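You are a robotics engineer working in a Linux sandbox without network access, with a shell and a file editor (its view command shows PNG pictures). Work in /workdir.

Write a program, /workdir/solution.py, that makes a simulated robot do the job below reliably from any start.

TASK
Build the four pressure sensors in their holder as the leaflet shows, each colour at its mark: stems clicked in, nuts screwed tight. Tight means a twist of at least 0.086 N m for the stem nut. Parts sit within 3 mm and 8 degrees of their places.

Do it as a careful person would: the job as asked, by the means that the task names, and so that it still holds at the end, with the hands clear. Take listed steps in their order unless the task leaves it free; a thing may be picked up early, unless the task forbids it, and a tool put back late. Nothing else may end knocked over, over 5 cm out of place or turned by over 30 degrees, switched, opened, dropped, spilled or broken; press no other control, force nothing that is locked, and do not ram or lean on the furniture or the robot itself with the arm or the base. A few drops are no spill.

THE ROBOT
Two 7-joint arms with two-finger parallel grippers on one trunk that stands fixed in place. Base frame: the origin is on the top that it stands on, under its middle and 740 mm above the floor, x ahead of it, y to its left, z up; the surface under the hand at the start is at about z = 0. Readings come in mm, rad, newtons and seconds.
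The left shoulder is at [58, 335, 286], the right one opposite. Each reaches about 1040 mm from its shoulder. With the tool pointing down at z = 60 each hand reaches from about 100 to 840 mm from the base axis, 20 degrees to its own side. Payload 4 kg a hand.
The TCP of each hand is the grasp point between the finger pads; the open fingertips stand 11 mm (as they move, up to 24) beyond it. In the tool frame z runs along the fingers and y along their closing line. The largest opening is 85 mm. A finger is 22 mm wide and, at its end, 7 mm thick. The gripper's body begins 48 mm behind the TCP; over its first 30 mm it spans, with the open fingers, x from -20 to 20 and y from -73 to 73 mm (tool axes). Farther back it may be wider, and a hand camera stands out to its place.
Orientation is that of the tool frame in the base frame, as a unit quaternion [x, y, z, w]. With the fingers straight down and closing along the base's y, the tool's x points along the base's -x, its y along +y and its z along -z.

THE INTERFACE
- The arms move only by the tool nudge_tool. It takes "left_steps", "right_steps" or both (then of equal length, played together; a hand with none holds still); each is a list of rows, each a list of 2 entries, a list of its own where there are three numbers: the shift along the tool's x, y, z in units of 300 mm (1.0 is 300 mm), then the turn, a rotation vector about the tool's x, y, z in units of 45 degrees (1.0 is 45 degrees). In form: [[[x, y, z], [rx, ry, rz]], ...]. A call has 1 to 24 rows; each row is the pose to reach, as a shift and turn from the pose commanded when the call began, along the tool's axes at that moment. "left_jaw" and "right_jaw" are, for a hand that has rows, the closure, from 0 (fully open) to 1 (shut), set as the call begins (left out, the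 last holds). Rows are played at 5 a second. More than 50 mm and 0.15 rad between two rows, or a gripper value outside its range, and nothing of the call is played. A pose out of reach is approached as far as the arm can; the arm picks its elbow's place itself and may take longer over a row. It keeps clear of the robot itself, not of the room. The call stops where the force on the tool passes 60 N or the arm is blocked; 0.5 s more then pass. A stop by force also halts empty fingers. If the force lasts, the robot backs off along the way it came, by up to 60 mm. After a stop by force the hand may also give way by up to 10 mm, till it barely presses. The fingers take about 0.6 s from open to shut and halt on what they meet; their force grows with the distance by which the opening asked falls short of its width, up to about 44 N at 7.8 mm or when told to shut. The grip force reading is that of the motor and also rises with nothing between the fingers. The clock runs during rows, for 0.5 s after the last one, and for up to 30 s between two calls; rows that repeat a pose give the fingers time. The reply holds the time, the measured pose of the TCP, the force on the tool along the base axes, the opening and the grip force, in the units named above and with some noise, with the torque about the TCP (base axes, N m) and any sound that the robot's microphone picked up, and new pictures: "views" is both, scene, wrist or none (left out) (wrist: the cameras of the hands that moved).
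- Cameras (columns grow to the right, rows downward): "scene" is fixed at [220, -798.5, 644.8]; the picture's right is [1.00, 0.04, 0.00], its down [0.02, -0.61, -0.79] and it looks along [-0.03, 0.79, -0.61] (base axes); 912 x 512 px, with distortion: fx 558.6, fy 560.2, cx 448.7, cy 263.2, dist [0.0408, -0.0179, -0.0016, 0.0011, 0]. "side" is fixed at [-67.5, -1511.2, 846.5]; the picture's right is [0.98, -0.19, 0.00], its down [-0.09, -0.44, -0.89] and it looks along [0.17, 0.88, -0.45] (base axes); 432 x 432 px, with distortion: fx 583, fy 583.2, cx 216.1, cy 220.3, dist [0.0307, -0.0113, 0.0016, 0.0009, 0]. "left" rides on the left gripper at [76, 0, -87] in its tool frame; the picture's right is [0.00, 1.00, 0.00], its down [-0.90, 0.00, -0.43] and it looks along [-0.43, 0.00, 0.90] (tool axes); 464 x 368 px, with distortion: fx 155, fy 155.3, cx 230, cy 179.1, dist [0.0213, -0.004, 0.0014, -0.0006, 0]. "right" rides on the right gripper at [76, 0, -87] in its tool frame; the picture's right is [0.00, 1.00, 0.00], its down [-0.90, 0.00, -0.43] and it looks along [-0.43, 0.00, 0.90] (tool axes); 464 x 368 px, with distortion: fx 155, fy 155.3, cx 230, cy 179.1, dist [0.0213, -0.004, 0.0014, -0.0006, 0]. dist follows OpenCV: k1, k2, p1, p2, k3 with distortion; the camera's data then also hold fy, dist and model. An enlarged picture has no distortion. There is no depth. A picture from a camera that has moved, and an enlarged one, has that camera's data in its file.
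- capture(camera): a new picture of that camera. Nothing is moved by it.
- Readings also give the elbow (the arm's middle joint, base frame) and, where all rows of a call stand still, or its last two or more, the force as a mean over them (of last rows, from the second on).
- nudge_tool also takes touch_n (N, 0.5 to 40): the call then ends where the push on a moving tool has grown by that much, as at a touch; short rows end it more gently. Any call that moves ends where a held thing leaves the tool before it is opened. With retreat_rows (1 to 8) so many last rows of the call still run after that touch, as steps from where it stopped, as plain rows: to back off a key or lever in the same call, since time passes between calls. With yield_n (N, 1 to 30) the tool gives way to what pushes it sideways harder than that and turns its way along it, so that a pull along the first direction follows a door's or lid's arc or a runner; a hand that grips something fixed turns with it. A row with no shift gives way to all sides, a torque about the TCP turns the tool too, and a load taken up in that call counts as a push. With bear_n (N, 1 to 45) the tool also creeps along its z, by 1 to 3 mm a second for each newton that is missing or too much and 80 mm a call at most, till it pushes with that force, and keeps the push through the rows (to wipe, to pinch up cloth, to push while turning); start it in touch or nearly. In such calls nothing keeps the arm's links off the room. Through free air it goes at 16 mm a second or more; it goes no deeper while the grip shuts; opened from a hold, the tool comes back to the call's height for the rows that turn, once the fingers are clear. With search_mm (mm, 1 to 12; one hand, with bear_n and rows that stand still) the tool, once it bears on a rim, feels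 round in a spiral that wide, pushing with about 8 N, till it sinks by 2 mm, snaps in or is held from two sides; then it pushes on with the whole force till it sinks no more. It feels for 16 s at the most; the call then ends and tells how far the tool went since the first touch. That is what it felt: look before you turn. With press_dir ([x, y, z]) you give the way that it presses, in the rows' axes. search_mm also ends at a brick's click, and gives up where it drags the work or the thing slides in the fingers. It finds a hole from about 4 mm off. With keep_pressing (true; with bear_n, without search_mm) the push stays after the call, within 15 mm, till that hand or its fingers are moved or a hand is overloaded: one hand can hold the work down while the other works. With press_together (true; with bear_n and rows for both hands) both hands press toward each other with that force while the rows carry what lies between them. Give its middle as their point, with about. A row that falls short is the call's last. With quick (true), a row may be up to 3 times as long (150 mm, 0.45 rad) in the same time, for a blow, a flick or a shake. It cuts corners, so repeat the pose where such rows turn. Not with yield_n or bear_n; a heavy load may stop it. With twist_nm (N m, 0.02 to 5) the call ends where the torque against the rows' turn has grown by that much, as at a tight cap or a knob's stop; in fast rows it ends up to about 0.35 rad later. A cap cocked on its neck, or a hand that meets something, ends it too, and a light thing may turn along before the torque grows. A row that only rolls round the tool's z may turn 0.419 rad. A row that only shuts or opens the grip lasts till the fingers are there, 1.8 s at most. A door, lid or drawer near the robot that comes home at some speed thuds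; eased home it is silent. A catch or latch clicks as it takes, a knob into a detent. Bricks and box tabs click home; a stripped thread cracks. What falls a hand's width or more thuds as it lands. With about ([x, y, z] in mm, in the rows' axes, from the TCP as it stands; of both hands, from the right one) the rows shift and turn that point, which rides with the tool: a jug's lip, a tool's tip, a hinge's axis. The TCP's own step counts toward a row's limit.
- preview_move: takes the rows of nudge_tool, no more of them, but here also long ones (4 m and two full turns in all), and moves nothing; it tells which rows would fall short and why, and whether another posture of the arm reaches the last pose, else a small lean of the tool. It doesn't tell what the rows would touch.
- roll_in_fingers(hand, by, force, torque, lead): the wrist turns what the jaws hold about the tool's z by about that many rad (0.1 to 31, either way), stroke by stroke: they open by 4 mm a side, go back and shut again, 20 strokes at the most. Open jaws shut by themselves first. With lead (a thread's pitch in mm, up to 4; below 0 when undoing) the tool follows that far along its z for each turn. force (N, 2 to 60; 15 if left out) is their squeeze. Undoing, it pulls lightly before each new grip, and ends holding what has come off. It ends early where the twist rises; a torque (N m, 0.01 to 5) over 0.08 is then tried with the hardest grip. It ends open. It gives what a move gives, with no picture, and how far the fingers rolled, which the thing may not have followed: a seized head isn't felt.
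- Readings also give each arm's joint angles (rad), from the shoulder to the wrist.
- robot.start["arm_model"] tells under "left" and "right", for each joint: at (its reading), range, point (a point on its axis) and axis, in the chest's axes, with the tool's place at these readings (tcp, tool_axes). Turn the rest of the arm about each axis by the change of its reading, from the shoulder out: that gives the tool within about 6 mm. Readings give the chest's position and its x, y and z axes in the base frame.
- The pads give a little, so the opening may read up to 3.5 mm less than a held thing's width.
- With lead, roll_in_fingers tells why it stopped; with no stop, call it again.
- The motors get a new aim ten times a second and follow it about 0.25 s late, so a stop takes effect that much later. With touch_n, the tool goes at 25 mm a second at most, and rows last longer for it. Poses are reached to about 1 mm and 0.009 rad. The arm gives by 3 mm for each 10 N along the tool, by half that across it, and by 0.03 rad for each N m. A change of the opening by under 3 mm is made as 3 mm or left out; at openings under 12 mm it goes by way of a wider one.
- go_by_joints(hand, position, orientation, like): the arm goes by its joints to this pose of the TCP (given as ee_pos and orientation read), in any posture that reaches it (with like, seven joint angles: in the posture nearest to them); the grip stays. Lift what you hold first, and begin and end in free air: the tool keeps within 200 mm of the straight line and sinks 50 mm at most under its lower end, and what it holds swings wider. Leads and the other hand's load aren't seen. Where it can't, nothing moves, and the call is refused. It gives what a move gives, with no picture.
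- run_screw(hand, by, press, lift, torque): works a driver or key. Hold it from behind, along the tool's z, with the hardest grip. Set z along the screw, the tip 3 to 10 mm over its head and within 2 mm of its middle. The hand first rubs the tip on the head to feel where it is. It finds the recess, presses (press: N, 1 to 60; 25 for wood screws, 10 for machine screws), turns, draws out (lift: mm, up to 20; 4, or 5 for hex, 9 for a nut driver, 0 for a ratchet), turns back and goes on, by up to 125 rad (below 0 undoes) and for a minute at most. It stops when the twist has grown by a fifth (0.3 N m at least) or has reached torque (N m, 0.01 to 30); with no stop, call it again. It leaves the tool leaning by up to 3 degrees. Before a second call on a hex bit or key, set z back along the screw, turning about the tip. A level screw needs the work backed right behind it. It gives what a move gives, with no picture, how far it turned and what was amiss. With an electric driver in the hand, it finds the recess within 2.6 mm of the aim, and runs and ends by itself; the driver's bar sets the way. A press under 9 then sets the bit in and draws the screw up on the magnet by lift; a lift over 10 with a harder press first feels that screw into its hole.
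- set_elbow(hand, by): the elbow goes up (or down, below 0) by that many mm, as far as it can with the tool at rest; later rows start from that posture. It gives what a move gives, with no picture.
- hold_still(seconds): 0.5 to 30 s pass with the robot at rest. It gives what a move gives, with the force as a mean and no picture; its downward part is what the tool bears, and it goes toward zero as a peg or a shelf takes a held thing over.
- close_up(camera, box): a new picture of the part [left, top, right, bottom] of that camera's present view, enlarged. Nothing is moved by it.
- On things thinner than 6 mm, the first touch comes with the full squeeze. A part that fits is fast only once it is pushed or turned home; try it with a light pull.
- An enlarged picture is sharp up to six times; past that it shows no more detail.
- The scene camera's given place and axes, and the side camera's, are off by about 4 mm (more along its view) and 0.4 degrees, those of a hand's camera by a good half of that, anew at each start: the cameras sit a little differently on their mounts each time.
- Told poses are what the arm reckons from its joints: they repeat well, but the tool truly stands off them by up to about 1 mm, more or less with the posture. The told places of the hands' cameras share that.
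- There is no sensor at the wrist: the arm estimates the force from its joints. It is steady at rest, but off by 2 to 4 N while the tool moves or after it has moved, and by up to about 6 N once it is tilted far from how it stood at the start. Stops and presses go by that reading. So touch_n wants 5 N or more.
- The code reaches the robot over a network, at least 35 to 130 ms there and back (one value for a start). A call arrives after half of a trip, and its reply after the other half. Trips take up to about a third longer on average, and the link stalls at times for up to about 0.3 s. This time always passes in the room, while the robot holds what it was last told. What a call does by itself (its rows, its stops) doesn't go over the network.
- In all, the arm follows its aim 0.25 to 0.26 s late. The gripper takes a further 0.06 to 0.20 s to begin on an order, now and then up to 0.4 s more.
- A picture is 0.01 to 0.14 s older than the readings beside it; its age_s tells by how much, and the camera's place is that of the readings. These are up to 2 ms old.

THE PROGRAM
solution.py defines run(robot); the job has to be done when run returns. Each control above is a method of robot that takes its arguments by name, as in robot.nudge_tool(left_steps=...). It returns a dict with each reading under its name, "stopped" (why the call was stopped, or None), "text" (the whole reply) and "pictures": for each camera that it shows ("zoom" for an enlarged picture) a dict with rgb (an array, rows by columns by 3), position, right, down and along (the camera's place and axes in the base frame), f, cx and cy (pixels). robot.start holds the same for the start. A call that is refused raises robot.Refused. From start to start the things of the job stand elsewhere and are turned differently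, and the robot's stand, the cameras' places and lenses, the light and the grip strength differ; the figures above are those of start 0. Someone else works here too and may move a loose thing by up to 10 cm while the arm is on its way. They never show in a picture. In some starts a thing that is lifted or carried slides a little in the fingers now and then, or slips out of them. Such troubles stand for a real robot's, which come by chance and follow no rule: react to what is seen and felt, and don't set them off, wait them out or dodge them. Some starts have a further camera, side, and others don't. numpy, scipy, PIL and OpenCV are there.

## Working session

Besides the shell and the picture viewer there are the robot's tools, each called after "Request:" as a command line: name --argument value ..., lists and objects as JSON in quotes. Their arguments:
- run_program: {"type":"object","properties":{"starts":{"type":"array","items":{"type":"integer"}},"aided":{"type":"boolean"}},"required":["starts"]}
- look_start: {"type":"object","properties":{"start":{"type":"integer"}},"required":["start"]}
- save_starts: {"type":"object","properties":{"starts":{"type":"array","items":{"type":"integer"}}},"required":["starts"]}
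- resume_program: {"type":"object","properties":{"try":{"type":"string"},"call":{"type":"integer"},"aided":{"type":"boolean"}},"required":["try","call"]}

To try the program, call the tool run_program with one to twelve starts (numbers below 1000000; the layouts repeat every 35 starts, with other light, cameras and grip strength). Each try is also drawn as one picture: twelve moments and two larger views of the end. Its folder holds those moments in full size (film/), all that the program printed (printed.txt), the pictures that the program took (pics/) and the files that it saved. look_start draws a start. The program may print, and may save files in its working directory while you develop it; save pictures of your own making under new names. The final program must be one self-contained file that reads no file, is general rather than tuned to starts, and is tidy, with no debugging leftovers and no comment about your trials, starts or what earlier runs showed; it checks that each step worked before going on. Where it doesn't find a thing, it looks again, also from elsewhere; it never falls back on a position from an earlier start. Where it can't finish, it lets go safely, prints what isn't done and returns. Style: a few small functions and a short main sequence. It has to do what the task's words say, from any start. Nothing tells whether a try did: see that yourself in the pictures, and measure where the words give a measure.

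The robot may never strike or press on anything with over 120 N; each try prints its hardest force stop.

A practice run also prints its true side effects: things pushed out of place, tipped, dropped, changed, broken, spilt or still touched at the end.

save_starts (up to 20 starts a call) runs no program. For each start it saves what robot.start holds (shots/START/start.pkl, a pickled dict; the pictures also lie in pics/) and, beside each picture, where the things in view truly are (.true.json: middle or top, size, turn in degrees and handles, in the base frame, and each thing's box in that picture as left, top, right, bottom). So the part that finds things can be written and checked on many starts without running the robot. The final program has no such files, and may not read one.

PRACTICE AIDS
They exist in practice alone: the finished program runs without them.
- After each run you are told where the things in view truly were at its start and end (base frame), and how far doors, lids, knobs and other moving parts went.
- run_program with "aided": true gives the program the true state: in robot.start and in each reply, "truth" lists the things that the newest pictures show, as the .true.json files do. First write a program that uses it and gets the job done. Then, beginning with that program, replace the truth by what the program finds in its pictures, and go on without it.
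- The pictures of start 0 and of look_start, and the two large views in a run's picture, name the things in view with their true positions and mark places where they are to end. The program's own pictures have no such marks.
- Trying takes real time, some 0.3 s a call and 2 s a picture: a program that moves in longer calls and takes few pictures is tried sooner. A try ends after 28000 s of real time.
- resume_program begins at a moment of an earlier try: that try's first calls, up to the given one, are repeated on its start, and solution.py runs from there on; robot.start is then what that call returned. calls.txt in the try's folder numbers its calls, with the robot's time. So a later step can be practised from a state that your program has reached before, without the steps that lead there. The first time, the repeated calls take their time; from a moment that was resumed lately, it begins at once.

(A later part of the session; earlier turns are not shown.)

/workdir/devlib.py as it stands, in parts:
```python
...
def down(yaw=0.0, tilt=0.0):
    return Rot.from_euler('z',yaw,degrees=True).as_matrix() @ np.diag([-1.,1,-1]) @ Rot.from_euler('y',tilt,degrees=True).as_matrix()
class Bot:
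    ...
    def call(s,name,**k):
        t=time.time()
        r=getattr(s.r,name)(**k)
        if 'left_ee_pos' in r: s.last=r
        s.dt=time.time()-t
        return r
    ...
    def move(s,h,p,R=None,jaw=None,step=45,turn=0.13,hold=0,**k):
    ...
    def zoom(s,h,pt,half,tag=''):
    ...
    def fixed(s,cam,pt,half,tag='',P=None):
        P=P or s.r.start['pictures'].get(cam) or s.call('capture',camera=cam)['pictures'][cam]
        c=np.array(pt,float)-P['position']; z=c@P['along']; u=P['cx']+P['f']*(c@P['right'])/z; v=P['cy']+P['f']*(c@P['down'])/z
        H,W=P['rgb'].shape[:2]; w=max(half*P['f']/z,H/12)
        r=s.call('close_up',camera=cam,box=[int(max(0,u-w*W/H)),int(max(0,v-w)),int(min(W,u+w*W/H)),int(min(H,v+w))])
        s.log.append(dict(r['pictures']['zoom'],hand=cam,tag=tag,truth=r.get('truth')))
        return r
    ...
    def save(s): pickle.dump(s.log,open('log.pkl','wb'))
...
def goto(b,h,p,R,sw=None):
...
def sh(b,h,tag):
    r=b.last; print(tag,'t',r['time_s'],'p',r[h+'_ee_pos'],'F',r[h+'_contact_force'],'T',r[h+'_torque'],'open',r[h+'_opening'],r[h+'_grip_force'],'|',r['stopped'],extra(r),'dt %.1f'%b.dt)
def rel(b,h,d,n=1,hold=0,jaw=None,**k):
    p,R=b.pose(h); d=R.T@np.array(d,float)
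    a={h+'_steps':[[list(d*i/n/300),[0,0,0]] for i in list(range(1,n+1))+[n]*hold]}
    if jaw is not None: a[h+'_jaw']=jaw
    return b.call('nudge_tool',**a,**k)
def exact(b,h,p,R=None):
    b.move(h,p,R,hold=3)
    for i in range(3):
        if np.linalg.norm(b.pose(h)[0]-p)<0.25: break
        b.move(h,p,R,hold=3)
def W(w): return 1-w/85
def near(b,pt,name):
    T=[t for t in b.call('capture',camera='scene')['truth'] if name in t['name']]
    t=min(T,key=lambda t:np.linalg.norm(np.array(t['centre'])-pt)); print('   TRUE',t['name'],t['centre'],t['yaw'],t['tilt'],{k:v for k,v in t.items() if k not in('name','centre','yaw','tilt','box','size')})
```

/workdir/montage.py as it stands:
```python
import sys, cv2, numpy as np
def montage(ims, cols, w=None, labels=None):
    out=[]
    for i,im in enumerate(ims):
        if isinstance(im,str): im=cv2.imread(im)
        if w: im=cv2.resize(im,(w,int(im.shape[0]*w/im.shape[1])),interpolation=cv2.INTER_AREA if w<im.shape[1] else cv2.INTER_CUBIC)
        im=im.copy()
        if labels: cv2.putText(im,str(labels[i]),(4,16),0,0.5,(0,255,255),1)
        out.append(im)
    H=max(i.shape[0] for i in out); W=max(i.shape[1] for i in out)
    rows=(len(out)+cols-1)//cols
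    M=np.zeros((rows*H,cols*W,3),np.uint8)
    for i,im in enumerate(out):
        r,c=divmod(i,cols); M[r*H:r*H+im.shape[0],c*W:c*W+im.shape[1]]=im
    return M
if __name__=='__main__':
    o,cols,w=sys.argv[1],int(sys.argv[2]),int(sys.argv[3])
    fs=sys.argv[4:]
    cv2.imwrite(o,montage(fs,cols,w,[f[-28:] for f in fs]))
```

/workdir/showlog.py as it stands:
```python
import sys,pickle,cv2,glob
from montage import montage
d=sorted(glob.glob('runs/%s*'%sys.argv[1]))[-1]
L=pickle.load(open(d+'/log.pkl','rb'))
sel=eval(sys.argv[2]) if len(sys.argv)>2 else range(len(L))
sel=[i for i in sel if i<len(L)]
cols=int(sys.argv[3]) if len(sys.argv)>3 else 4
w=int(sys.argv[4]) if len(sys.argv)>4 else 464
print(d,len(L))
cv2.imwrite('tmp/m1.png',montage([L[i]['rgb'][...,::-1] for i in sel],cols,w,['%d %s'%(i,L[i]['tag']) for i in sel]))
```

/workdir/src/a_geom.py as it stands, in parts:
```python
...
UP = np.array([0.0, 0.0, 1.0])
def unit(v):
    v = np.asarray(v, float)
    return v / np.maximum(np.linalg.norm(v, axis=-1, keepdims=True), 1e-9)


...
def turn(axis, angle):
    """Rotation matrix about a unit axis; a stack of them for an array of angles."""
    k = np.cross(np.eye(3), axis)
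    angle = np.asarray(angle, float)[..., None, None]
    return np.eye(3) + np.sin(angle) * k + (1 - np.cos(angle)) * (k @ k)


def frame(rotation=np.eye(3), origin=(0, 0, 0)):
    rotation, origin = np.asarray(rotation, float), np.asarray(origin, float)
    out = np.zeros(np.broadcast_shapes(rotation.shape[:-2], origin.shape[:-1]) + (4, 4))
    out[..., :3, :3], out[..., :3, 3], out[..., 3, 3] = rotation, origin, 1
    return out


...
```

```bash
cd /workdir; head -32 runs/007*/printed.txt; python3 showlog.py 007
```

```text
step t 12.4 p [280.3, -149.5, 99.8] F [-2.1, 2.6, -0.6] T [-0.27, -0.34, 0.02] open 85.3 0.2 | None [] dt 0.5
step t 13.4 p [280.2, -149.5, 99.8] F [-2.0, 2.5, -0.5] T [-0.24, -0.32, 0.01] open 85.3 0.1 | None [] dt 0.5
step t 14.4 p [280.9, -148.8, 99.8] F [-5.4, 2.4, -0.6] T [-0.26, -0.86, -0.08] open 85.3 0.1 | None [] dt 0.5
step t 15.4 p [280.9, -148.8, 99.8] F [-5.4, 2.3, -0.8] T [-0.25, -0.86, -0.08] open 85.3 0.1 | None [] dt 0.5
back t 16.4 p [280.9, -148.8, 99.8] F [-5.1, 2.3, -0.8] T [-0.25, -0.83, -0.08] open 85.3 0.0 | None [] dt 0.9
back t 17.4 p [280.2, -149.2, 99.7] F [-2.6, 2.2, -0.4] T [-0.25, -0.52, -0.15] open 85.3 0.1 | None [] dt 0.6
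back t 18.4 p [280.3, -149.2, 99.7] F [-2.7, 2.2, -0.5] T [-0.24, -0.53, -0.14] open 85.3 0.1 | None [] dt 0.6
back t 19.4 p [280.3, -149.2, 99.7] F [-2.5, 2.2, -0.6] T [-0.24, -0.51, -0.14] open 85.3 0.2 | None [] dt 0.5
above t 26.5 p [279.6, -149.8, 48.0] F [-2.1, 2.8, -0.6] T [-0.37, -0.26, 0.04] open 10.4 0.0 | None [] dt 0.6
touch 10 (280, -150) t 31.2 p [279.6, -149.7, 24.2] F [-2.9, 0.4, -1.3] T [-0.06, -0.25, 0.03] open 10.4 0.0 | stopped in row 21 (right hand): the force on the tool changed by as much as was asked; the commanded pose now lies on the row's line, as far along as the tool got ["stopped in row 21 (right hand): the force on the tool changed by as much as was asked; the commanded pose now lies on the row's line, as far along as the tool got"] dt 2.8
above t 39.5 p [280.1, -149.8, 47.4] F [-1.6, 2.8, -1.2] T [-0.28, -0.17, 0.03] open 26.3 0.1 | None [] dt 1.0
touch 26 (280, -150) t 44.3 p [280.6, -150.0, 23.7] F [-2.1, 1.3, -1.1] T [-0.31, -0.26, 0.21] open 26.3 0.1 | stopped in row 21 (right hand): the force on the tool changed by as much as was asked; the commanded pose now lies on the row's line, as far along as the tool got ["stopped in row 21 (right hand): the force on the tool changed by as much as was asked; the commanded pose now lies on the row's line, as far along as the tool got"] dt 2.5
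above t 52.3 p [280.2, -150.1, 48.4] F [-1.5, 1.7, -2.3] T [-0.24, -0.19, -0.05] open 56.5 0.1 | None [] dt 0.7
touch 56 (280, -150) t 57.3 p [280.9, -150.2, 21.5] F [-2.7, 0.7, -0.9] T [-0.02, -0.45, 0.11] open 56.5 0.4 | stopped in row 22 (right hand): the force on the tool changed by as much as was asked; the commanded pose now lies on the row's line, as far along as the tool got ["stopped in row 22 (right hand): the force on the tool changed by as much as was asked; the commanded pose now lies on the row's line, as far along as the tool got"] dt 2.3
above t 61.3 p [380.1, -234.9, 48.0] F [-3.1, 2.5, -1.4] T [-0.35, -0.39, 0.03] open 0.0 27.5 | None [] dt 0.9
touch 0 (380, -235) t 64.9 p [380.6, -234.1, 31.7] F [-0.8, 1.9, 0.6] T [-0.29, -0.17, 0.15] open 0.0 27.8 | stopped in row 14 (right hand): the force on the tool changed by as much as was asked; the commanded pose now lies on the row's line, as far along as the tool got ["stopped in row 14 (right hand): the force on the tool changed by as much as was asked; the commanded pose now lies on the row's line, as far along as the tool got"] dt 2.4
above t 72.8 p [379.8, -150.2, 48.1] F [-1.5, 2.6, -0.1] T [-0.39, -0.12, -0.01] open 0.0 27.7 | None [] dt 0.8
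touch 0 (380, -150) t 75.5 p [380.2, -149.7, 38.7] F [0.0, 0.5, -2.1] T [-0.07, 0.07, 0.04] open 0.0 28.1 | stopped in row 10 (right hand): the force on the tool changed by as much as was asked; the commanded pose now lies on the row's line, as far along as the tool got ["stopped in row 10 (right hand): the force on the tool changed by as much as was asked; the commanded pose now lies on the row's line, as far along as the tool got"] dt 1.7
above t 84.3 p [370.6, -465.3, 48.2] F [-3.9, 0.4, -1.9] T [0.2, -0.48, -0.02] open 0.0 28.1 | None [] dt 0.9
touch 0 (370, -465) t 86.5 p [370.7, -465.1, 39.7] F [-1.3, 1.4, 0.7] T [-0.12, -0.12, 0.03] open 0.0 27.5 | stopped in row 8 (right hand): the force on the tool changed by as much as was asked; the commanded pose now lies on the row's line, as far along as the tool got ["stopped in row 8 (right hand): the force on the tool changed by as much as was asked; the commanded pose now lies on the row's line, as far along as the tool got"] dt 2.0
grip t 102.3 p [283.7, 88.9, 33.4] F [-1.9, 2.2, -1.9] T [-0.28, -0.24, -0.24] open 25.9 34.4 | None [] dt 1.2
   TRUE wheel sensor [380.0, 25.0, 30.0] -90.0 0 {'foot_top_z': [21.0, 39.0]}
sensor down t 113.6 p [379.7, 24.9, 41.7] F [-2.3, 1.1, 0.9] T [-0.09, -0.25, 0.15] open 25.9 35.1 | stopped in row 18 (right hand): the force on the tool changed by as much as was asked; the commanded pose now lies on the row's line, as far along as the tool got ["stopped in row 18 (right hand): the force on the tool changed by as much as was asked; the commanded pose now lies on the row's line, as far along as the tool got"] dt 3.4
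   TRUE wheel sensor [381.0, 26.0, 17.0] -90.0 0 {'foot_top_z': [8.0, 25.0]}
grip t 129.9 p [370.3, -394.6, 45.9] F [-3.0, 0.4, -2.6] T [-0.03, -0.45, -0.11] open 10.1 34.7 | None [] dt 1.2
lift t 131.8 p [370.0, -395.1, 66.9] F [-2.8, 2.0, -1.6] T [-0.19, -0.29, -0.2] open 10.1 34.8 | None [] dt 2.0
   TRUE sensor stem [380.0, 25.0, 59.0] -90.0 0 {'foot_top_z': [32.0, 86.0]}
hover t 141.4 p [380.3, 24.7, 70.5] F [-5.0, 2.4, -1.2] T [-0.39, -0.71, -0.06] open 10.1 35.0 | None [] dt 0.8
stem down t 145.4 p [380.7, 25.2, 55.9] F [-2.5, 0.7, -1.9] T [-0.1, -0.33, 0.06] open 10.1 35.1 | stopped in row 16 (right hand): the force on the tool changed by as much as was asked; the commanded pose now lies on the row's line, as far along as the tool got ["stopped in row 16 (right hand): the force on the tool changed by as much as was asked; the commanded pose now lies on the row's line, as far along as the tool got"] dt 3.0
   TRUE sensor stem [381.0, 26.0, 44.0] -90.0 0 {'foot_top_z': [17.0, 71.0]}
bear 15 t 148.1 p [380.7, 24.8, 54.5] F [-5.1, -1.7, 13.8] T [-0.51, -0.11, 0.04] open 10.1 34.8 | None ['heard: snap'] dt 2.8
   TRUE sensor stem [381.0, 26.0, 43.0] -90.0 0 {'foot_top_z': [16.0, 70.0]}
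runs/007_start26 12
```

View /workdir/tmp/m1.png

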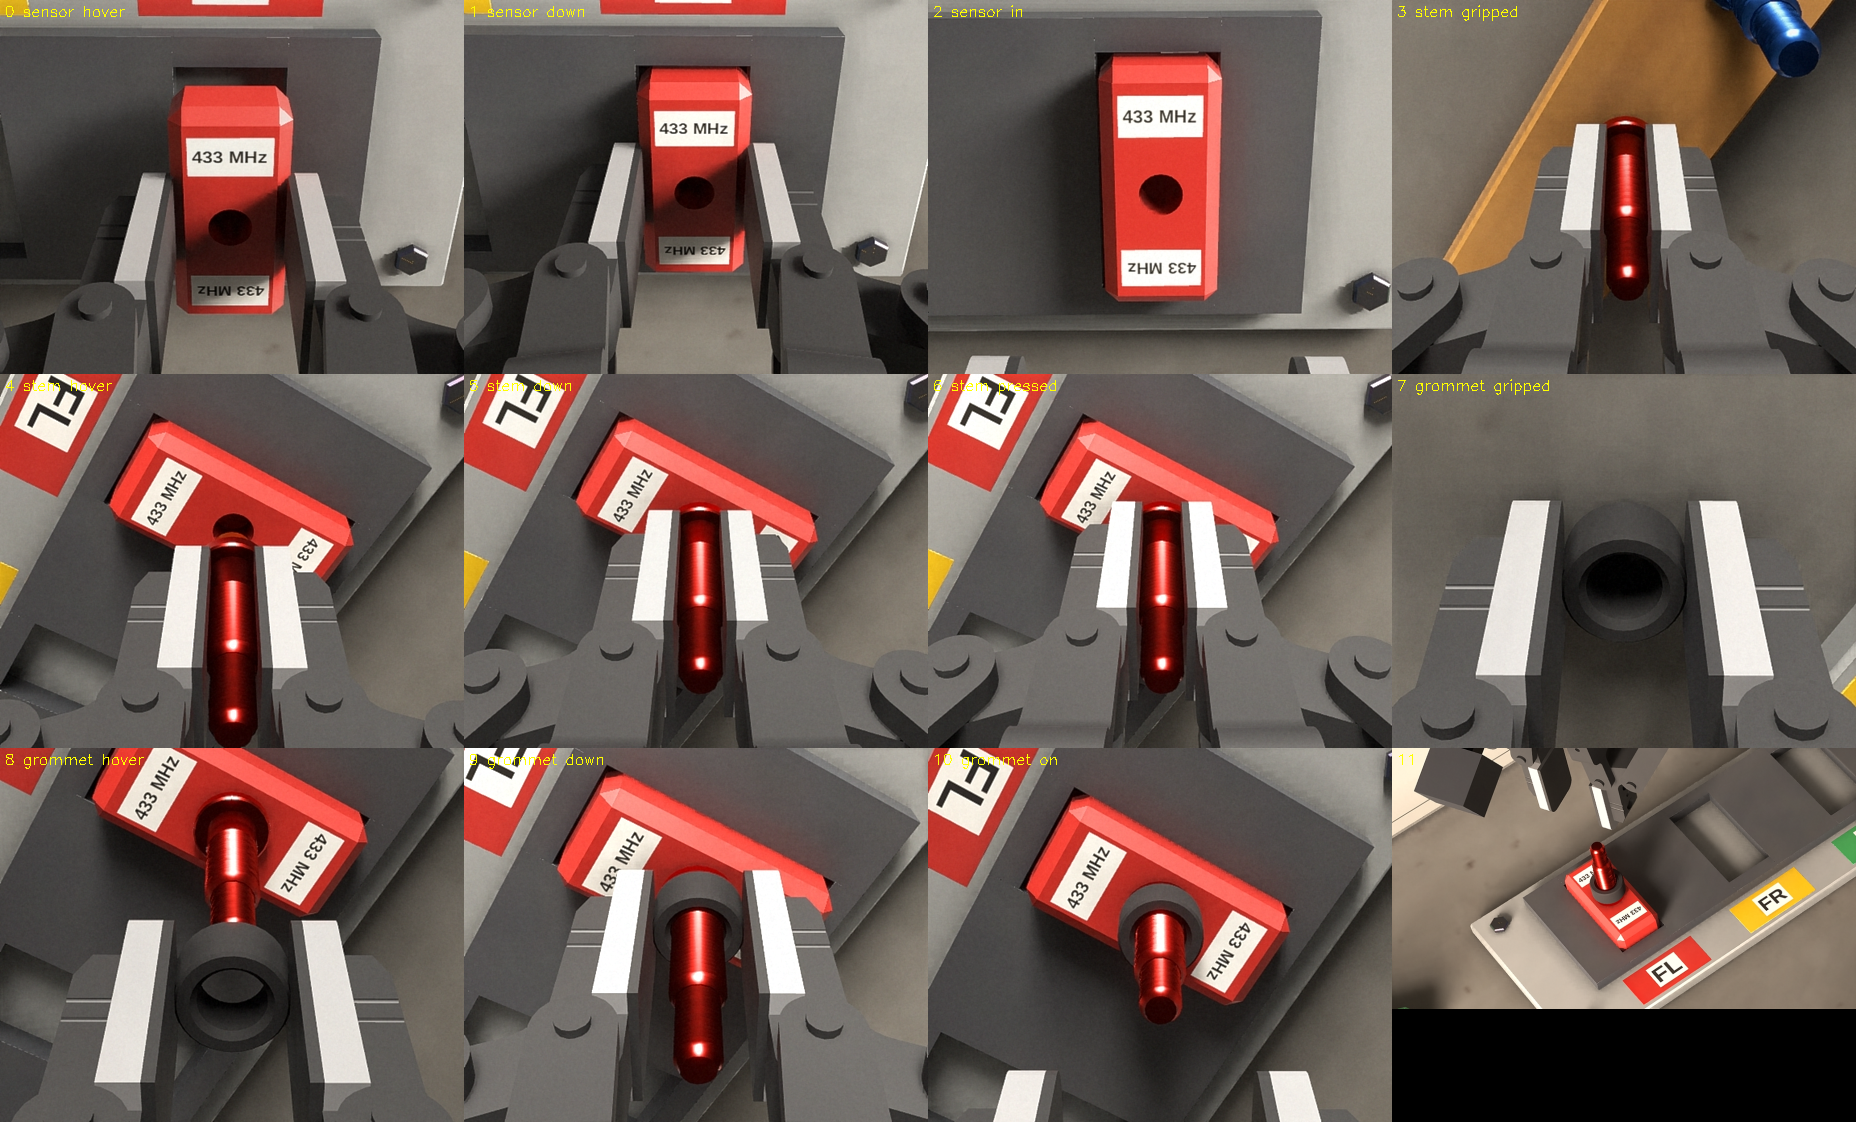

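```bash
cd /workdir; sed -i "s/'|',r\['stopped'\],extra(r)/'|',extra(r)/" devlib.py; cat > exp.py <<'E'
def run(robot):
    b=Bot(robot); h='right'; print(robot.start.keys())
    b.call('hold_still',seconds=0.5)
    R=down(-54); goto(b,h,[264,-449,130],R); b.move(h,[264,-449,70],R,jaw=W(28)); exact(b,h,[264,-449,30],R)
    rel(b,h,[0,0,0],hold=2,jaw=1); sh(b,h,'grip'); b.zoom(h,[264,-449,10],25,'nut gripped')
    b.move(h,[264,-449,130],R); exact(b,h,[380.2,25,108],R); sh(b,h,'hover'); b.zoom(h,[380,25,75],30,'nut hover'); near(b,[380,25,80],'nut')
    rel(b,h,[0,0,-45],n=24,touch_n=6); sh(b,h,'nut down'); b.zoom(h,[380,25,50],35,'nut down'); near(b,[380,25,40],'nut')
    for i in range(8):
        r=b.call('roll_in_fingers',hand=h,by=12,lead=1.0,torque=0.12); sh(b,h,'roll'); near(b,[380,25,40],'nut'); b.zoom(h,[380,25,50],35,'rolled')
        if r['stopped']: print(r['stopped']); break
    b.fixed('scene',[380,25,40],20)
    b.save()
E
cat src/a_geom.py devlib.py exp.py > solution.py; tail -3 runs/007*/calls.txt
```

```text
123 181.0 s capture
124 181.1 s close_up
125 181.2 s close_up
```

Request:
resume_program --try "007_start26" --call 125 --aided true

```text
start 26: the program ran to its end; ended at 233 s after 25 calls; force stops 0; side effects: ts stem red is still touched; picture: runs/008_start26/film.png
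truly, at the start (base frame, mm): wheel sensor middle [284.0, 89.0, 9.0], turned -89.0 degrees; rubber grommet middle [299.0, 322.0, 5.0], turned 91.0 degrees; wheel sensor middle [253.0, 163.0, 9.0], turned -87.0 degrees; rubber grommet middle [284.0, -44.0, 5.0], turned 95.0 degrees; wheel sensor middle [396.0, 172.0, 9.0], turned 157.0 degrees; rubber grommet middle [224.0, -70.0, 5.0], turned 91.0 degrees; wheel sensor middle [380.0, 314.0, 9.0], turned -42.0 degrees; rubber grommet middle [465.0, -360.0, 5.0], turned -49.0 degrees; sensor stem middle [370.0, -395.0, 34.0], turned -90.0 degrees; stem nut middle [92.0, -248.0, 11.0], turned -145.0 degrees; sensor stem middle [334.0, -525.0, 6.0], turned -42.0 degrees; stem nut middle [176.0, -357.0, 11.0], turned -133.0 degrees; sensor stem middle [334.0, -296.0, 6.0], turned -28.0 degrees; stem nut middle [264.0, -449.0, 11.0], turned 96.0 degrees; sensor stem middle [370.0, -345.0, 34.0], turned -90.0 degrees; stem nut middle [155.0, -155.0, 11.0], turned -59.0 degrees
truly, at the end (base frame, mm): wheel sensor middle [379.0, 26.0, 17.0], turned -90.0 degrees; rubber grommet middle [299.0, 322.0, 5.0], turned 91.0 degrees; wheel sensor middle [253.0, 163.0, 9.0], turned -87.0 degrees; rubber grommet middle [380.0, 26.0, 33.0], turned 96.0 degrees; wheel sensor middle [396.0, 172.0, 9.0], turned 157.0 degrees; rubber grommet middle [224.0, -70.0, 5.0], turned 91.0 degrees; wheel sensor middle [380.0, 314.0, 9.0], turned -42.0 degrees; rubber grommet middle [465.0, -360.0, 5.0], turned -49.0 degrees; sensor stem middle [379.0, 27.0, 43.0], turned -90.0 degrees; stem nut middle [92.0, -248.0, 11.0], turned -145.0 degrees; sensor stem middle [334.0, -525.0, 6.0], turned -42.0 degrees; stem nut middle [176.0, -357.0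, 11.0], turned -133.0 degrees; sensor stem middle [334.0, -296.0, 6.0], turned -28.0 degrees; stem nut middle [379.0, 27.0, 48.0], turned 165.0 degrees; sensor stem middle [370.0, -345.0, 34.0], turned -90.0 degrees; stem nut middle [155.0, -155.0, 11.0], turned -59.0 degrees
dict_keys(['stopped', 'text', 'time_s', 'left_ee_pos', 'left_orientation', 'left_contact_force', 'left_torque', 'left_opening', 'left_grip_force', 'left_joint angles', 'left_elbow', 'right_ee_pos', 'right_orientation', 'right_contact_force', 'right_torque', 'right_opening', 'right_grip_force', 'right_joint angles', 'right_elbow', 'chest position', 'chest axes', '6.02 times; it has an f, cx and cy of its own', 'truth', 'pictures', 'arm_model'])
grip t 197.3 p [264.9, -449.6, 29.8] F [-2.7, 1.0, -2.0] T [-0.06, -0.43, -0.01] open 14.8 35.1 | [] dt 1.3
hover t 206.3 p [380.5, 25.0, 108.2] F [-2.5, 1.6, -1.6] T [-0.28, -0.49, 0.04] open 14.8 35.1 | [] dt 1.3
   TRUE stem nut [379.0, 27.0, 89.0] 96.0 0 {'foot_top_z': [79.0, 100.0]}
nut down t 208.8 p [380.9, 25.0, 97.6] F [-0.8, 0.0, -0.5] T [0.01, -0.25, 0.03] open 14.8 34.8 | ["stopped in row 9 (right hand): the force on the tool changed by as much as was asked; the commanded pose now lies on the row's line, as far along as the tool got"] dt 2.3
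   TRUE stem nut [379.0, 27.0, 79.0] 96.0 0 {'foot_top_z': [68.0, 89.0]}
roll t 232.5 p [380.9, 27.1, 85.8] F [-2.1, 2.8, -1.2] T [-0.34, -0.32, -0.04] open 7.2 35.1 | ['fingers rolled: 5.061', 'strokes: 2', 'stopped: the grip shut on nothing'] dt 26.3
   TRUE stem nut [379.0, 27.0, 48.0] 165.0 2 {'foot_top_z': [37.0, 59.0]}
the grip shut on nothing
```

```bash
cd /workdir; python3 showlog.py 008 "range(5)" 3
```

```text
runs/008_start26 5
```

View /workdir/tmp/m1.png

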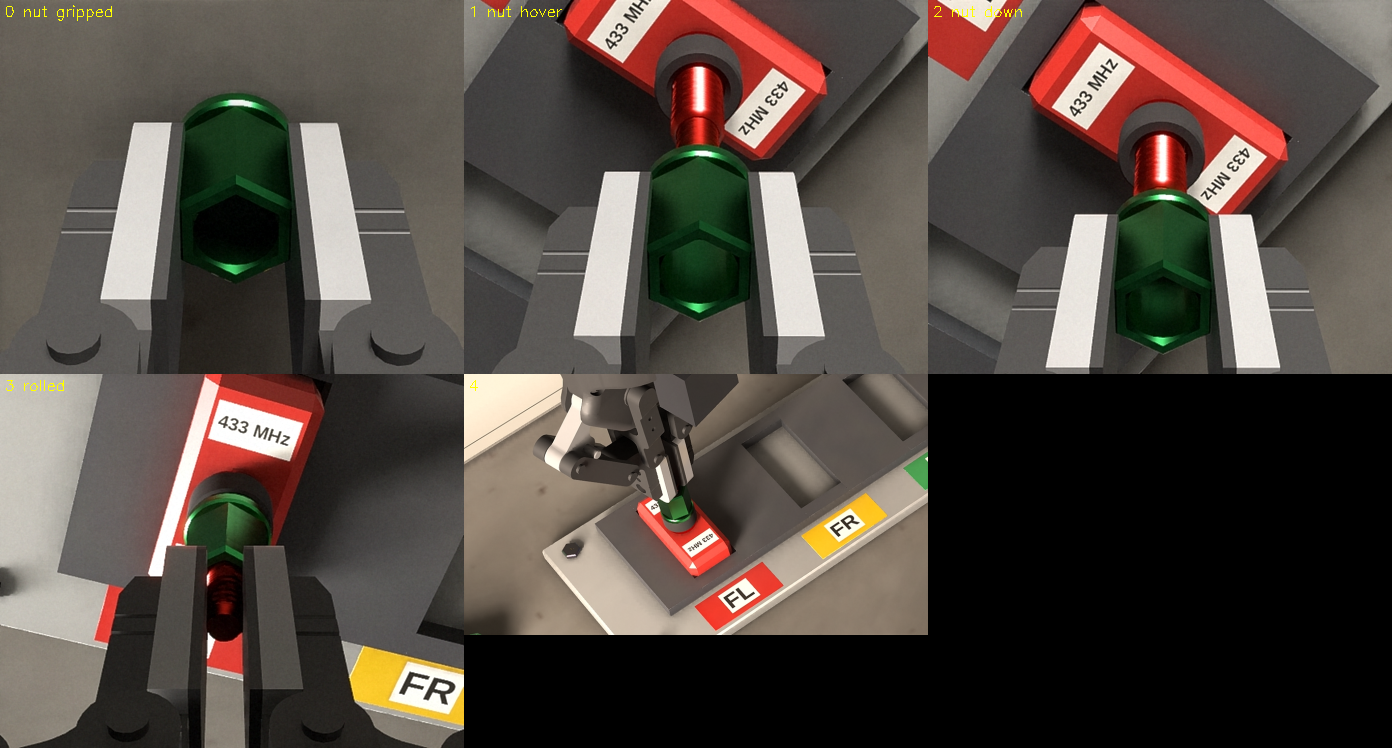

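```bash
cd /workdir; cat > exp.py <<'E'
def run(robot):
    b=Bot(robot); h='right'
    R=down(2); goto(b,h,[253,163,130],R); b.move(h,[253,163,70],R,jaw=W(42)); exact(b,h,[253,163,33],R)
    rel(b,h,[0,0,0],hold=2,jaw=1); sh(b,h,'grip')
    b.move(h,[253,163,130],R); b.move(h,[380,-45,130],R); exact(b,h,[380,-45,55],R)
    rel(b,h,[0,0,-20],n=20,touch_n=6); sh(b,h,'sensor down')
    rel(b,h,[0,0,0],hold=2,jaw=W(36)); b.move(h,[380,-45,160],R); near(b,[380,-45,20],'wheel')
    a=unit([-0.361,-0.923,-0.105]); n=unit(UP-a*a[2]); S=frame(np.stack([n,np.cross(a,n),a],1),np.array([333,-525.3,6.4])-27*a)
    th=np.radians(50); z=np.array([-np.cos(th),0,-np.sin(th)]); x=np.array([np.sin(th),0,-np.cos(th)])
    G=frame(np.stack([x,np.cross(z,x),z],1),np.array([-5.3,0,28])+11*x-24*z)
    T=S@G; p,R=T[:3,3],T[:3,:3]
    goto(b,h,p+[0,0,150],R); b.move(h,p+[0,0,25],R,jaw=W(26),hold=3); b.zoom(h,[333,-525,6],40,'before grasp')
    rel(b,h,[0,0,-30],n=20,touch_n=5); sh(b,h,'touch %s'%p); rel(b,h,[0,0,0.8],hold=1)
    rel(b,h,[0,0,0],hold=2,jaw=1); sh(b,h,'grip'); b.zoom(h,[333,-525,6],40,'gripped')
    b.move(h,p+[0,0,150],R,hold=2); b.zoom(h,[333,-525,156],40,'lifted'); near(b,[333,-525,156],'sensor stem')
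    T=frame(turn(UP,np.radians(-150)),[380,-45,31])@G; p,R=T[:3,3],T[:3,:3]
    goto(b,h,p+[0,0,130],R); exact(b,h,p,R); sh(b,h,'hover'); b.zoom(h,[380,-45,45],45,'hover'); b.zoom(h,[380,-45,30],110,'hover'); near(b,[380,-45,60],'sensor stem'); b.fixed('scene',[380,-45,40],20)
    rel(b,h,[0,0,-20],n=20,touch_n=6); sh(b,h,'stem down'); b.zoom(h,[380,-45,40],40,'stem down');near(b,[380,-45,60],'sensor stem')
    for f in (10,15,20,30):
        r=rel(b,h,[0,0,0],hold=8,bear_n=f,press_dir=list(-R[2])); sh(b,h,'bear %d'%f); near(b,[380,-45,60],'sensor stem')
        if 'snap' in r['text']: print(r.keys()); break
    b.zoom(h,[380,-45,40],40,'stem pressed')
    rel(b,h,[0,0,0],hold=2,jaw=W(26)); sh(b,h,'open'); b.move(h,p+[0,0,130],R); near(b,[380,-45,60],'sensor stem')
    R=down(-30); goto(b,h,[224,-70,160],R); b.move(h,[224,-70,50],R,jaw=W(30)); exact(b,h,[224,-70,26],R)
    rel(b,h,[0,0,0],hold=2,jaw=W(15.5)); sh(b,h,'grip'); b.zoom(h,[224,-70,5],25,'grommet gripped')
    b.move(h,[224,-70,110],R); exact(b,h,[380,-45,102],R); sh(b,h,'hover');  near(b,[380,-45,80],'grommet')
    rel(b,h,[0,0,-55],n=24,touch_n=6); sh(b,h,'grommet down'); near(b,[380,-45,40],'grommet')
    rel(b,h,[0,0,0],hold=2,jaw=W(26)); b.move(h,[380,-45,250],R); near(b,[380,-45,40],'grommet')
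    goto(b,h,[250,-700,380],down(-90))
    h='left'; R=down(-43-60)
    goto(b,h,[230,-300,200],R); b.move(h,[176,-357,70],R,jaw=W(28)); sh(b,h,'over'); exact(b,h,[176,-357,30],R)
    rel(b,h,[0,0,0],hold=2,jaw=1); sh(b,h,'grip'); b.zoom(h,[176,-357,10],25,'nut gripped'); b.fixed('scene',[176,-357,200],200)
    b.move(h,[176,-357,130],R); exact(b,h,[380,-45,108],R); sh(b,h,'hover'); b.zoom(h,[380,-45,75],30,'nut hover'); near(b,[380,-45,80],'nut')
    b.save()
E
cat src/a_geom.py devlib.py exp.py > solution.py
```

```text
(no output)
```

Request:
resume_program --try "007_start26" --call 125 --aided true

```text
start 26: the program ran to its end; ended at 336 s after 95 calls; force stops 0; side effects: none; picture: runs/009_start26/film.png
truly, at the start (base frame, mm): wheel sensor middle [284.0, 89.0, 9.0], turned -89.0 degrees; rubber grommet middle [299.0, 322.0, 5.0], turned 91.0 degrees; wheel sensor middle [253.0, 163.0, 9.0], turned -87.0 degrees; rubber grommet middle [284.0, -44.0, 5.0], turned 95.0 degrees; wheel sensor middle [396.0, 172.0, 9.0], turned 157.0 degrees; rubber grommet middle [224.0, -70.0, 5.0], turned 91.0 degrees; wheel sensor middle [380.0, 314.0, 9.0], turned -42.0 degrees; rubber grommet middle [465.0, -360.0, 5.0], turned -49.0 degrees; sensor stem middle [370.0, -395.0, 34.0], turned -90.0 degrees; stem nut middle [92.0, -248.0, 11.0], turned -145.0 degrees; sensor stem middle [334.0, -525.0, 6.0], turned -42.0 degrees; stem nut middle [176.0, -357.0, 11.0], turned -133.0 degrees; sensor stem middle [334.0, -296.0, 6.0], turned -28.0 degrees; stem nut middle [264.0, -449.0, 11.0], turned 96.0 degrees; sensor stem middle [370.0, -345.0, 34.0], turned -90.0 degrees; stem nut middle [155.0, -155.0, 11.0], turned -59.0 degrees
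truly, at the end (base frame, mm): wheel sensor middle [380.0, 25.0, 17.0], turned -90.0 degrees; rubber grommet middle [299.0, 322.0, 5.0], turned 91.0 degrees; wheel sensor middle [380.0, -45.0, 17.0], turned -90.0 degrees; rubber grommet middle [381.0, 25.0, 33.0], turned 97.0 degrees; wheel sensor middle [396.0, 172.0, 9.0], turned 157.0 degrees; rubber grommet middle [381.0, -45.0, 30.0], turned 91.0 degrees; wheel sensor middle [380.0, 314.0, 9.0], turned -42.0 degrees; rubber grommet middle [465.0, -360.0, 5.0], turned -49.0 degrees; sensor stem middle [380.0, 25.0, 43.0], turned -89.0 degrees; stem nut middle [92.0, -248.0, 11.0], turned -145.0 degrees; sensor stem middle [494.0, -9.0, 6.0], turned -155.0 degrees; stem nut middle [176.0, -357.0, 11.0], turned -133.0 degrees; sensor stem middle [334.0, -296.0, 6.0], turned -28.0 degrees; stem nut middle [264.0, -449.0, 11.0], turned 96.0 degrees; sensor stem middle [370.0, -345.0, 34.0], turned -90.0 degrees; stem nut middle [155.0, -155.0, 11.0], turned -59.0 degrees
_z': [44.0, 98.0]}
bear 10 t 252.6 p [368.8, -48.1, 79.7] F [-1.2, 1.7, 0.3] T [-0.21, -0.51, 0.01] open 9.7 35.0 | ['right hand out of reach, approached as far as the arm can: row 2 (row 2: joint 4 at its end (1 is at the shoulder); short by 0.0 mm and 0.0 rad)'] dt 0.8
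   TRUE sensor stem [385.0, -39.0, 66.0] -165.0 1 {'foot_top_z': [39.0, 93.0]}
bear 15 t 253.7 p [369.2, -47.1, 69.2] F [-3.2, 2.4, 0.1] T [-0.07, -0.86, -0.22] open 9.7 34.9 | ['right hand out of reach, approached as far as the arm can: row 2 (row 2: joint 4 at its end (1 is at the shoulder); short by 0.0 mm and 0.0 rad)'] dt 0.9
   TRUE sensor stem [386.0, -38.0, 56.0] -165.0 1 {'foot_top_z': [28.0, 83.0]}
bear 20 t 256.2 p [372.0, -45.0, 63.8] F [-2.2, 1.8, 19.7] T [-0.04, -1.02, -0.2] open 9.7 34.7 | [] dt 2.2
   TRUE sensor stem [389.0, -35.0, 52.0] -166.0 4 {'foot_top_z': [24.0, 80.0]}
bear 30 t 258.7 p [371.6, -45.1, 57.4] F [-5.7, -5.1, 28.9] T [0.33, -1.07, -0.01] open 9.7 34.6 | [] dt 2.9
   TRUE sensor stem [387.0, -36.0, 52.0] -166.0 1 {'foot_top_z': [25.0, 79.0]}
open t 260.8 p [371.6, -44.9, 57.3] F [-3.5, 0.3, -0.1] T [0.07, -0.82, -0.15] open 25.6 0.0 | [] dt 1.8
   TRUE sensor stem [388.0, -36.0, 52.0] -164.0 0 {'foot_top_z': [25.0, 79.0]}
grip t 279.0 p [224.1, -70.0, 26.1] F [-3.3, 1.4, 0.3] T [-0.09, -0.34, -0.04] open 15.1 2.8 | [] dt 1.4
hover t 286.3 p [380.0, -45.0, 102.3] F [-2.7, 0.3, -2.0] T [-0.04, -0.43, 0.0] open 15.1 3.4 | [] dt 1.2
   TRUE rubber grommet [381.0, -45.0, 81.0] 91.0 0 {'foot_top_z': [76.0, 85.0]}
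grommet down t 292.0 p [380.1, -45.0, 50.0] F [-2.6, -0.1, -2.9] T [0.0, -0.47, 0.19] open 15.1 2.8 | ["stopped in row 24 (right hand): the force on the tool changed by as much as was asked; the commanded pose now lies on the row's line, as far along as the tool got"] dt 5.8
   TRUE rubber grommet [381.0, -45.0, 30.0] 91.0 0 {'foot_top_z': [26.0, 35.0]}
   TRUE rubber grommet [381.0, -45.0, 30.0] 91.0 0 {'foot_top_z': [25.0, 34.0]}
over t 321.5 p [192.6, -340.5, 108.2] F [0.9, 0.9, -0.5] T [0.03, 0.11, 0.02] open 28.1 0.0 | ["left hand out of reach, approached as far as the arm can: row 3 (row 3: the arm would meet the robot's body; short by 7.0 mm and 0.0 rad)"] dt 1.0
grip t 326.4 p [181.8, -351.4, 57.1] F [-0.1, -0.3, 0.0] T [0.13, -0.04, -0.08] open 0.0 28.1 | [] dt 0.9
hover t 336.1 p [380.8, -45.0, 107.9] F [1.2, 1.0, -0.1] T [-0.02, 0.12, -0.03] open 0.0 28.0 | [] dt 0.9
   TRUE stem nut [155.0, -155.0, 11.0] -59.0 0 {'foot_top_z': [0.0, 21.0]}
```

```bash
cd /workdir; head -9 runs/009*/printed.txt | cut -c1-200; python3 showlog.py 009
```

```text
grip t 194.0 p [253.0, 162.8, 33.2] F [-4.0, 1.3, -0.9] T [-0.27, -0.53, -0.01] open 25.9 35.2 | [] dt 1.1
sensor down t 207.0 p [380.2, -45.2, 46.7] F [-1.7, 1.7, 1.0] T [-0.35, -0.18, 0.16] open 25.9 35.1 | ["stopped in row 11 (right hand): the force on the tool changed by as much as was asked; the comma
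   TRUE wheel sensor [379.0, -45.0, 17.0] -90.0 0 {'foot_top_z': [8.0, 25.0]}
touch [ 327.82748649 -538.52501376   23.55275404] t 223.8 p [327.9, -539.0, 22.3] F [-2.7, 1.1, -2.8] T [0.51, -0.68, 0.17] open 25.9 0.1 | ["stopped in row 20 (right hand): the force on the tool chan
grip t 226.1 p [327.7, -539.1, 23.3] F [-2.7, 3.0, -1.5] T [0.2, -0.6, -0.1] open 9.7 34.9 | [] dt 1.2
   TRUE sensor stem [334.0, -524.0, 156.0] -42.0 96 {'foot_top_z': [144.0, 169.0]}
hover t 246.1 p [366.4, -50.6, 103.9] F [-2.1, 1.3, 0.1] T [-0.07, -0.62, -0.08] open 9.7 35.1 | ['right hand out of reach, approached as far as the arm can: row 1 (row 1: joint 4 at its end (1 is at 
   TRUE sensor stem [383.0, -41.0, 90.0] -165.0 1 {'foot_top_z': [63.0, 117.0]}
stem down t 251.4 p [367.2, -49.4, 84.6] F [-2.7, 1.6, -1.9] T [-0.27, -0.74, -0.09] open 9.7 34.3 | [] dt 3.9
runs/009_start26 12
```

View /workdir/tmp/m1.png

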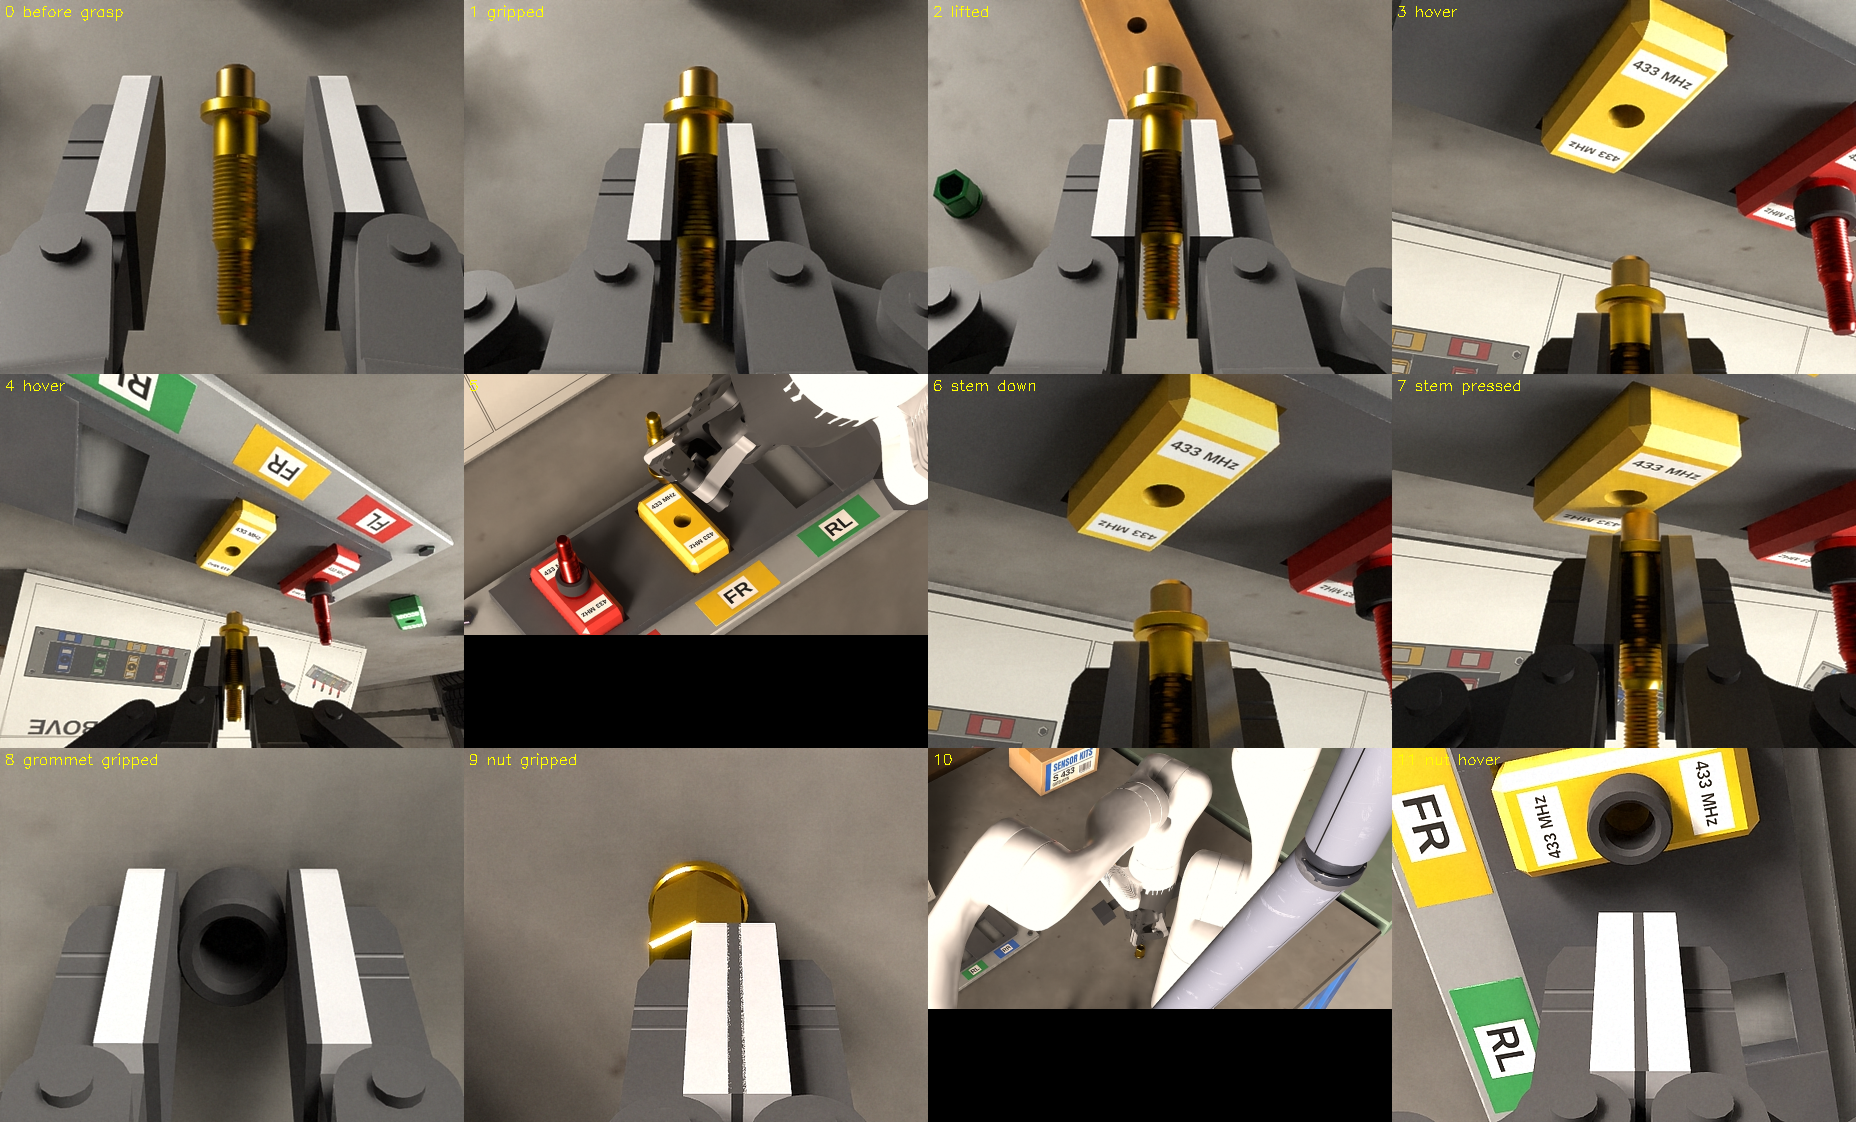

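```bash
cd /workdir; python3 - <<'E'
s=open('exp.py').read()
s=s.replace("np.radians(-150)","np.radians(178)")
s=s.replace("h='left'; R=down(-43-60)","h='left'; R=down(77,25)")
s=s.replace("goto(b,h,[250,-700,380],down(-90))","goto(b,h,[40,-850,380],down(-90))")
i=s.index("    goto(b,h,[230,-300,200],R)")
s=s[:i]+"""    R=down(17,14); g=np.array([176,-357,12])-17*R[:,2]
    goto(b,h,[230,-300,200],R); b.move(h,g+[0,0,40],R,jaw=W(28)); sh(b,h,'over'); exact(b,h,g,R)
    rel(b,h,[0,0,0],hold=2,jaw=1); sh(b,h,'grip'); b.zoom(h,[176,-357,10],25,'nut gripped'); b.fixed('scene',[176,-357,200],200)
    b.move(h,g+[0,20,100],R); exact(b,h,g+[380-176,-45+357,78],R); sh(b,h,'hover'); b.zoom(h,[380,-45,75],30,'nut hover'); near(b,[380,-45,80],'nut')
    rel(b,h,[0,0,-45],n=24,touch_n=6); sh(b,h,'nut down'); b.zoom(h,[380,-45,50],35,'nut down'); near(b,[380,-45,40],'nut')
    rel(b,h,[0,0,0],hold=2,jaw=W(26)); rel(b,h,[0,0,100],n=3);near(b,[380,-45,40],'nut'); b.fixed('scene',[380,-45,40],20)
    R=down(77); goto(b,h,[380,-45,170],R); exact(b,h,[380,-45,74],R);sh(b,h,'regrasp')
    for i in range(8):
        r=b.call('roll_in_fingers',hand=h,by=6.28,lead=1.0,torque=0.12); sh(b,h,'roll'); near(b,[380,-45,40],'nut'); b.zoom(h,[380,-45,50],35,'rolled')
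        if r['stopped']: print(r['stopped']); break
    b.fixed('scene',[380,-45,40],20)
    b.save()
"""
open('exp.py','w').write(s)
E
cat src/a_geom.py devlib.py exp.py > solution.py
```

```text
(no output)
```

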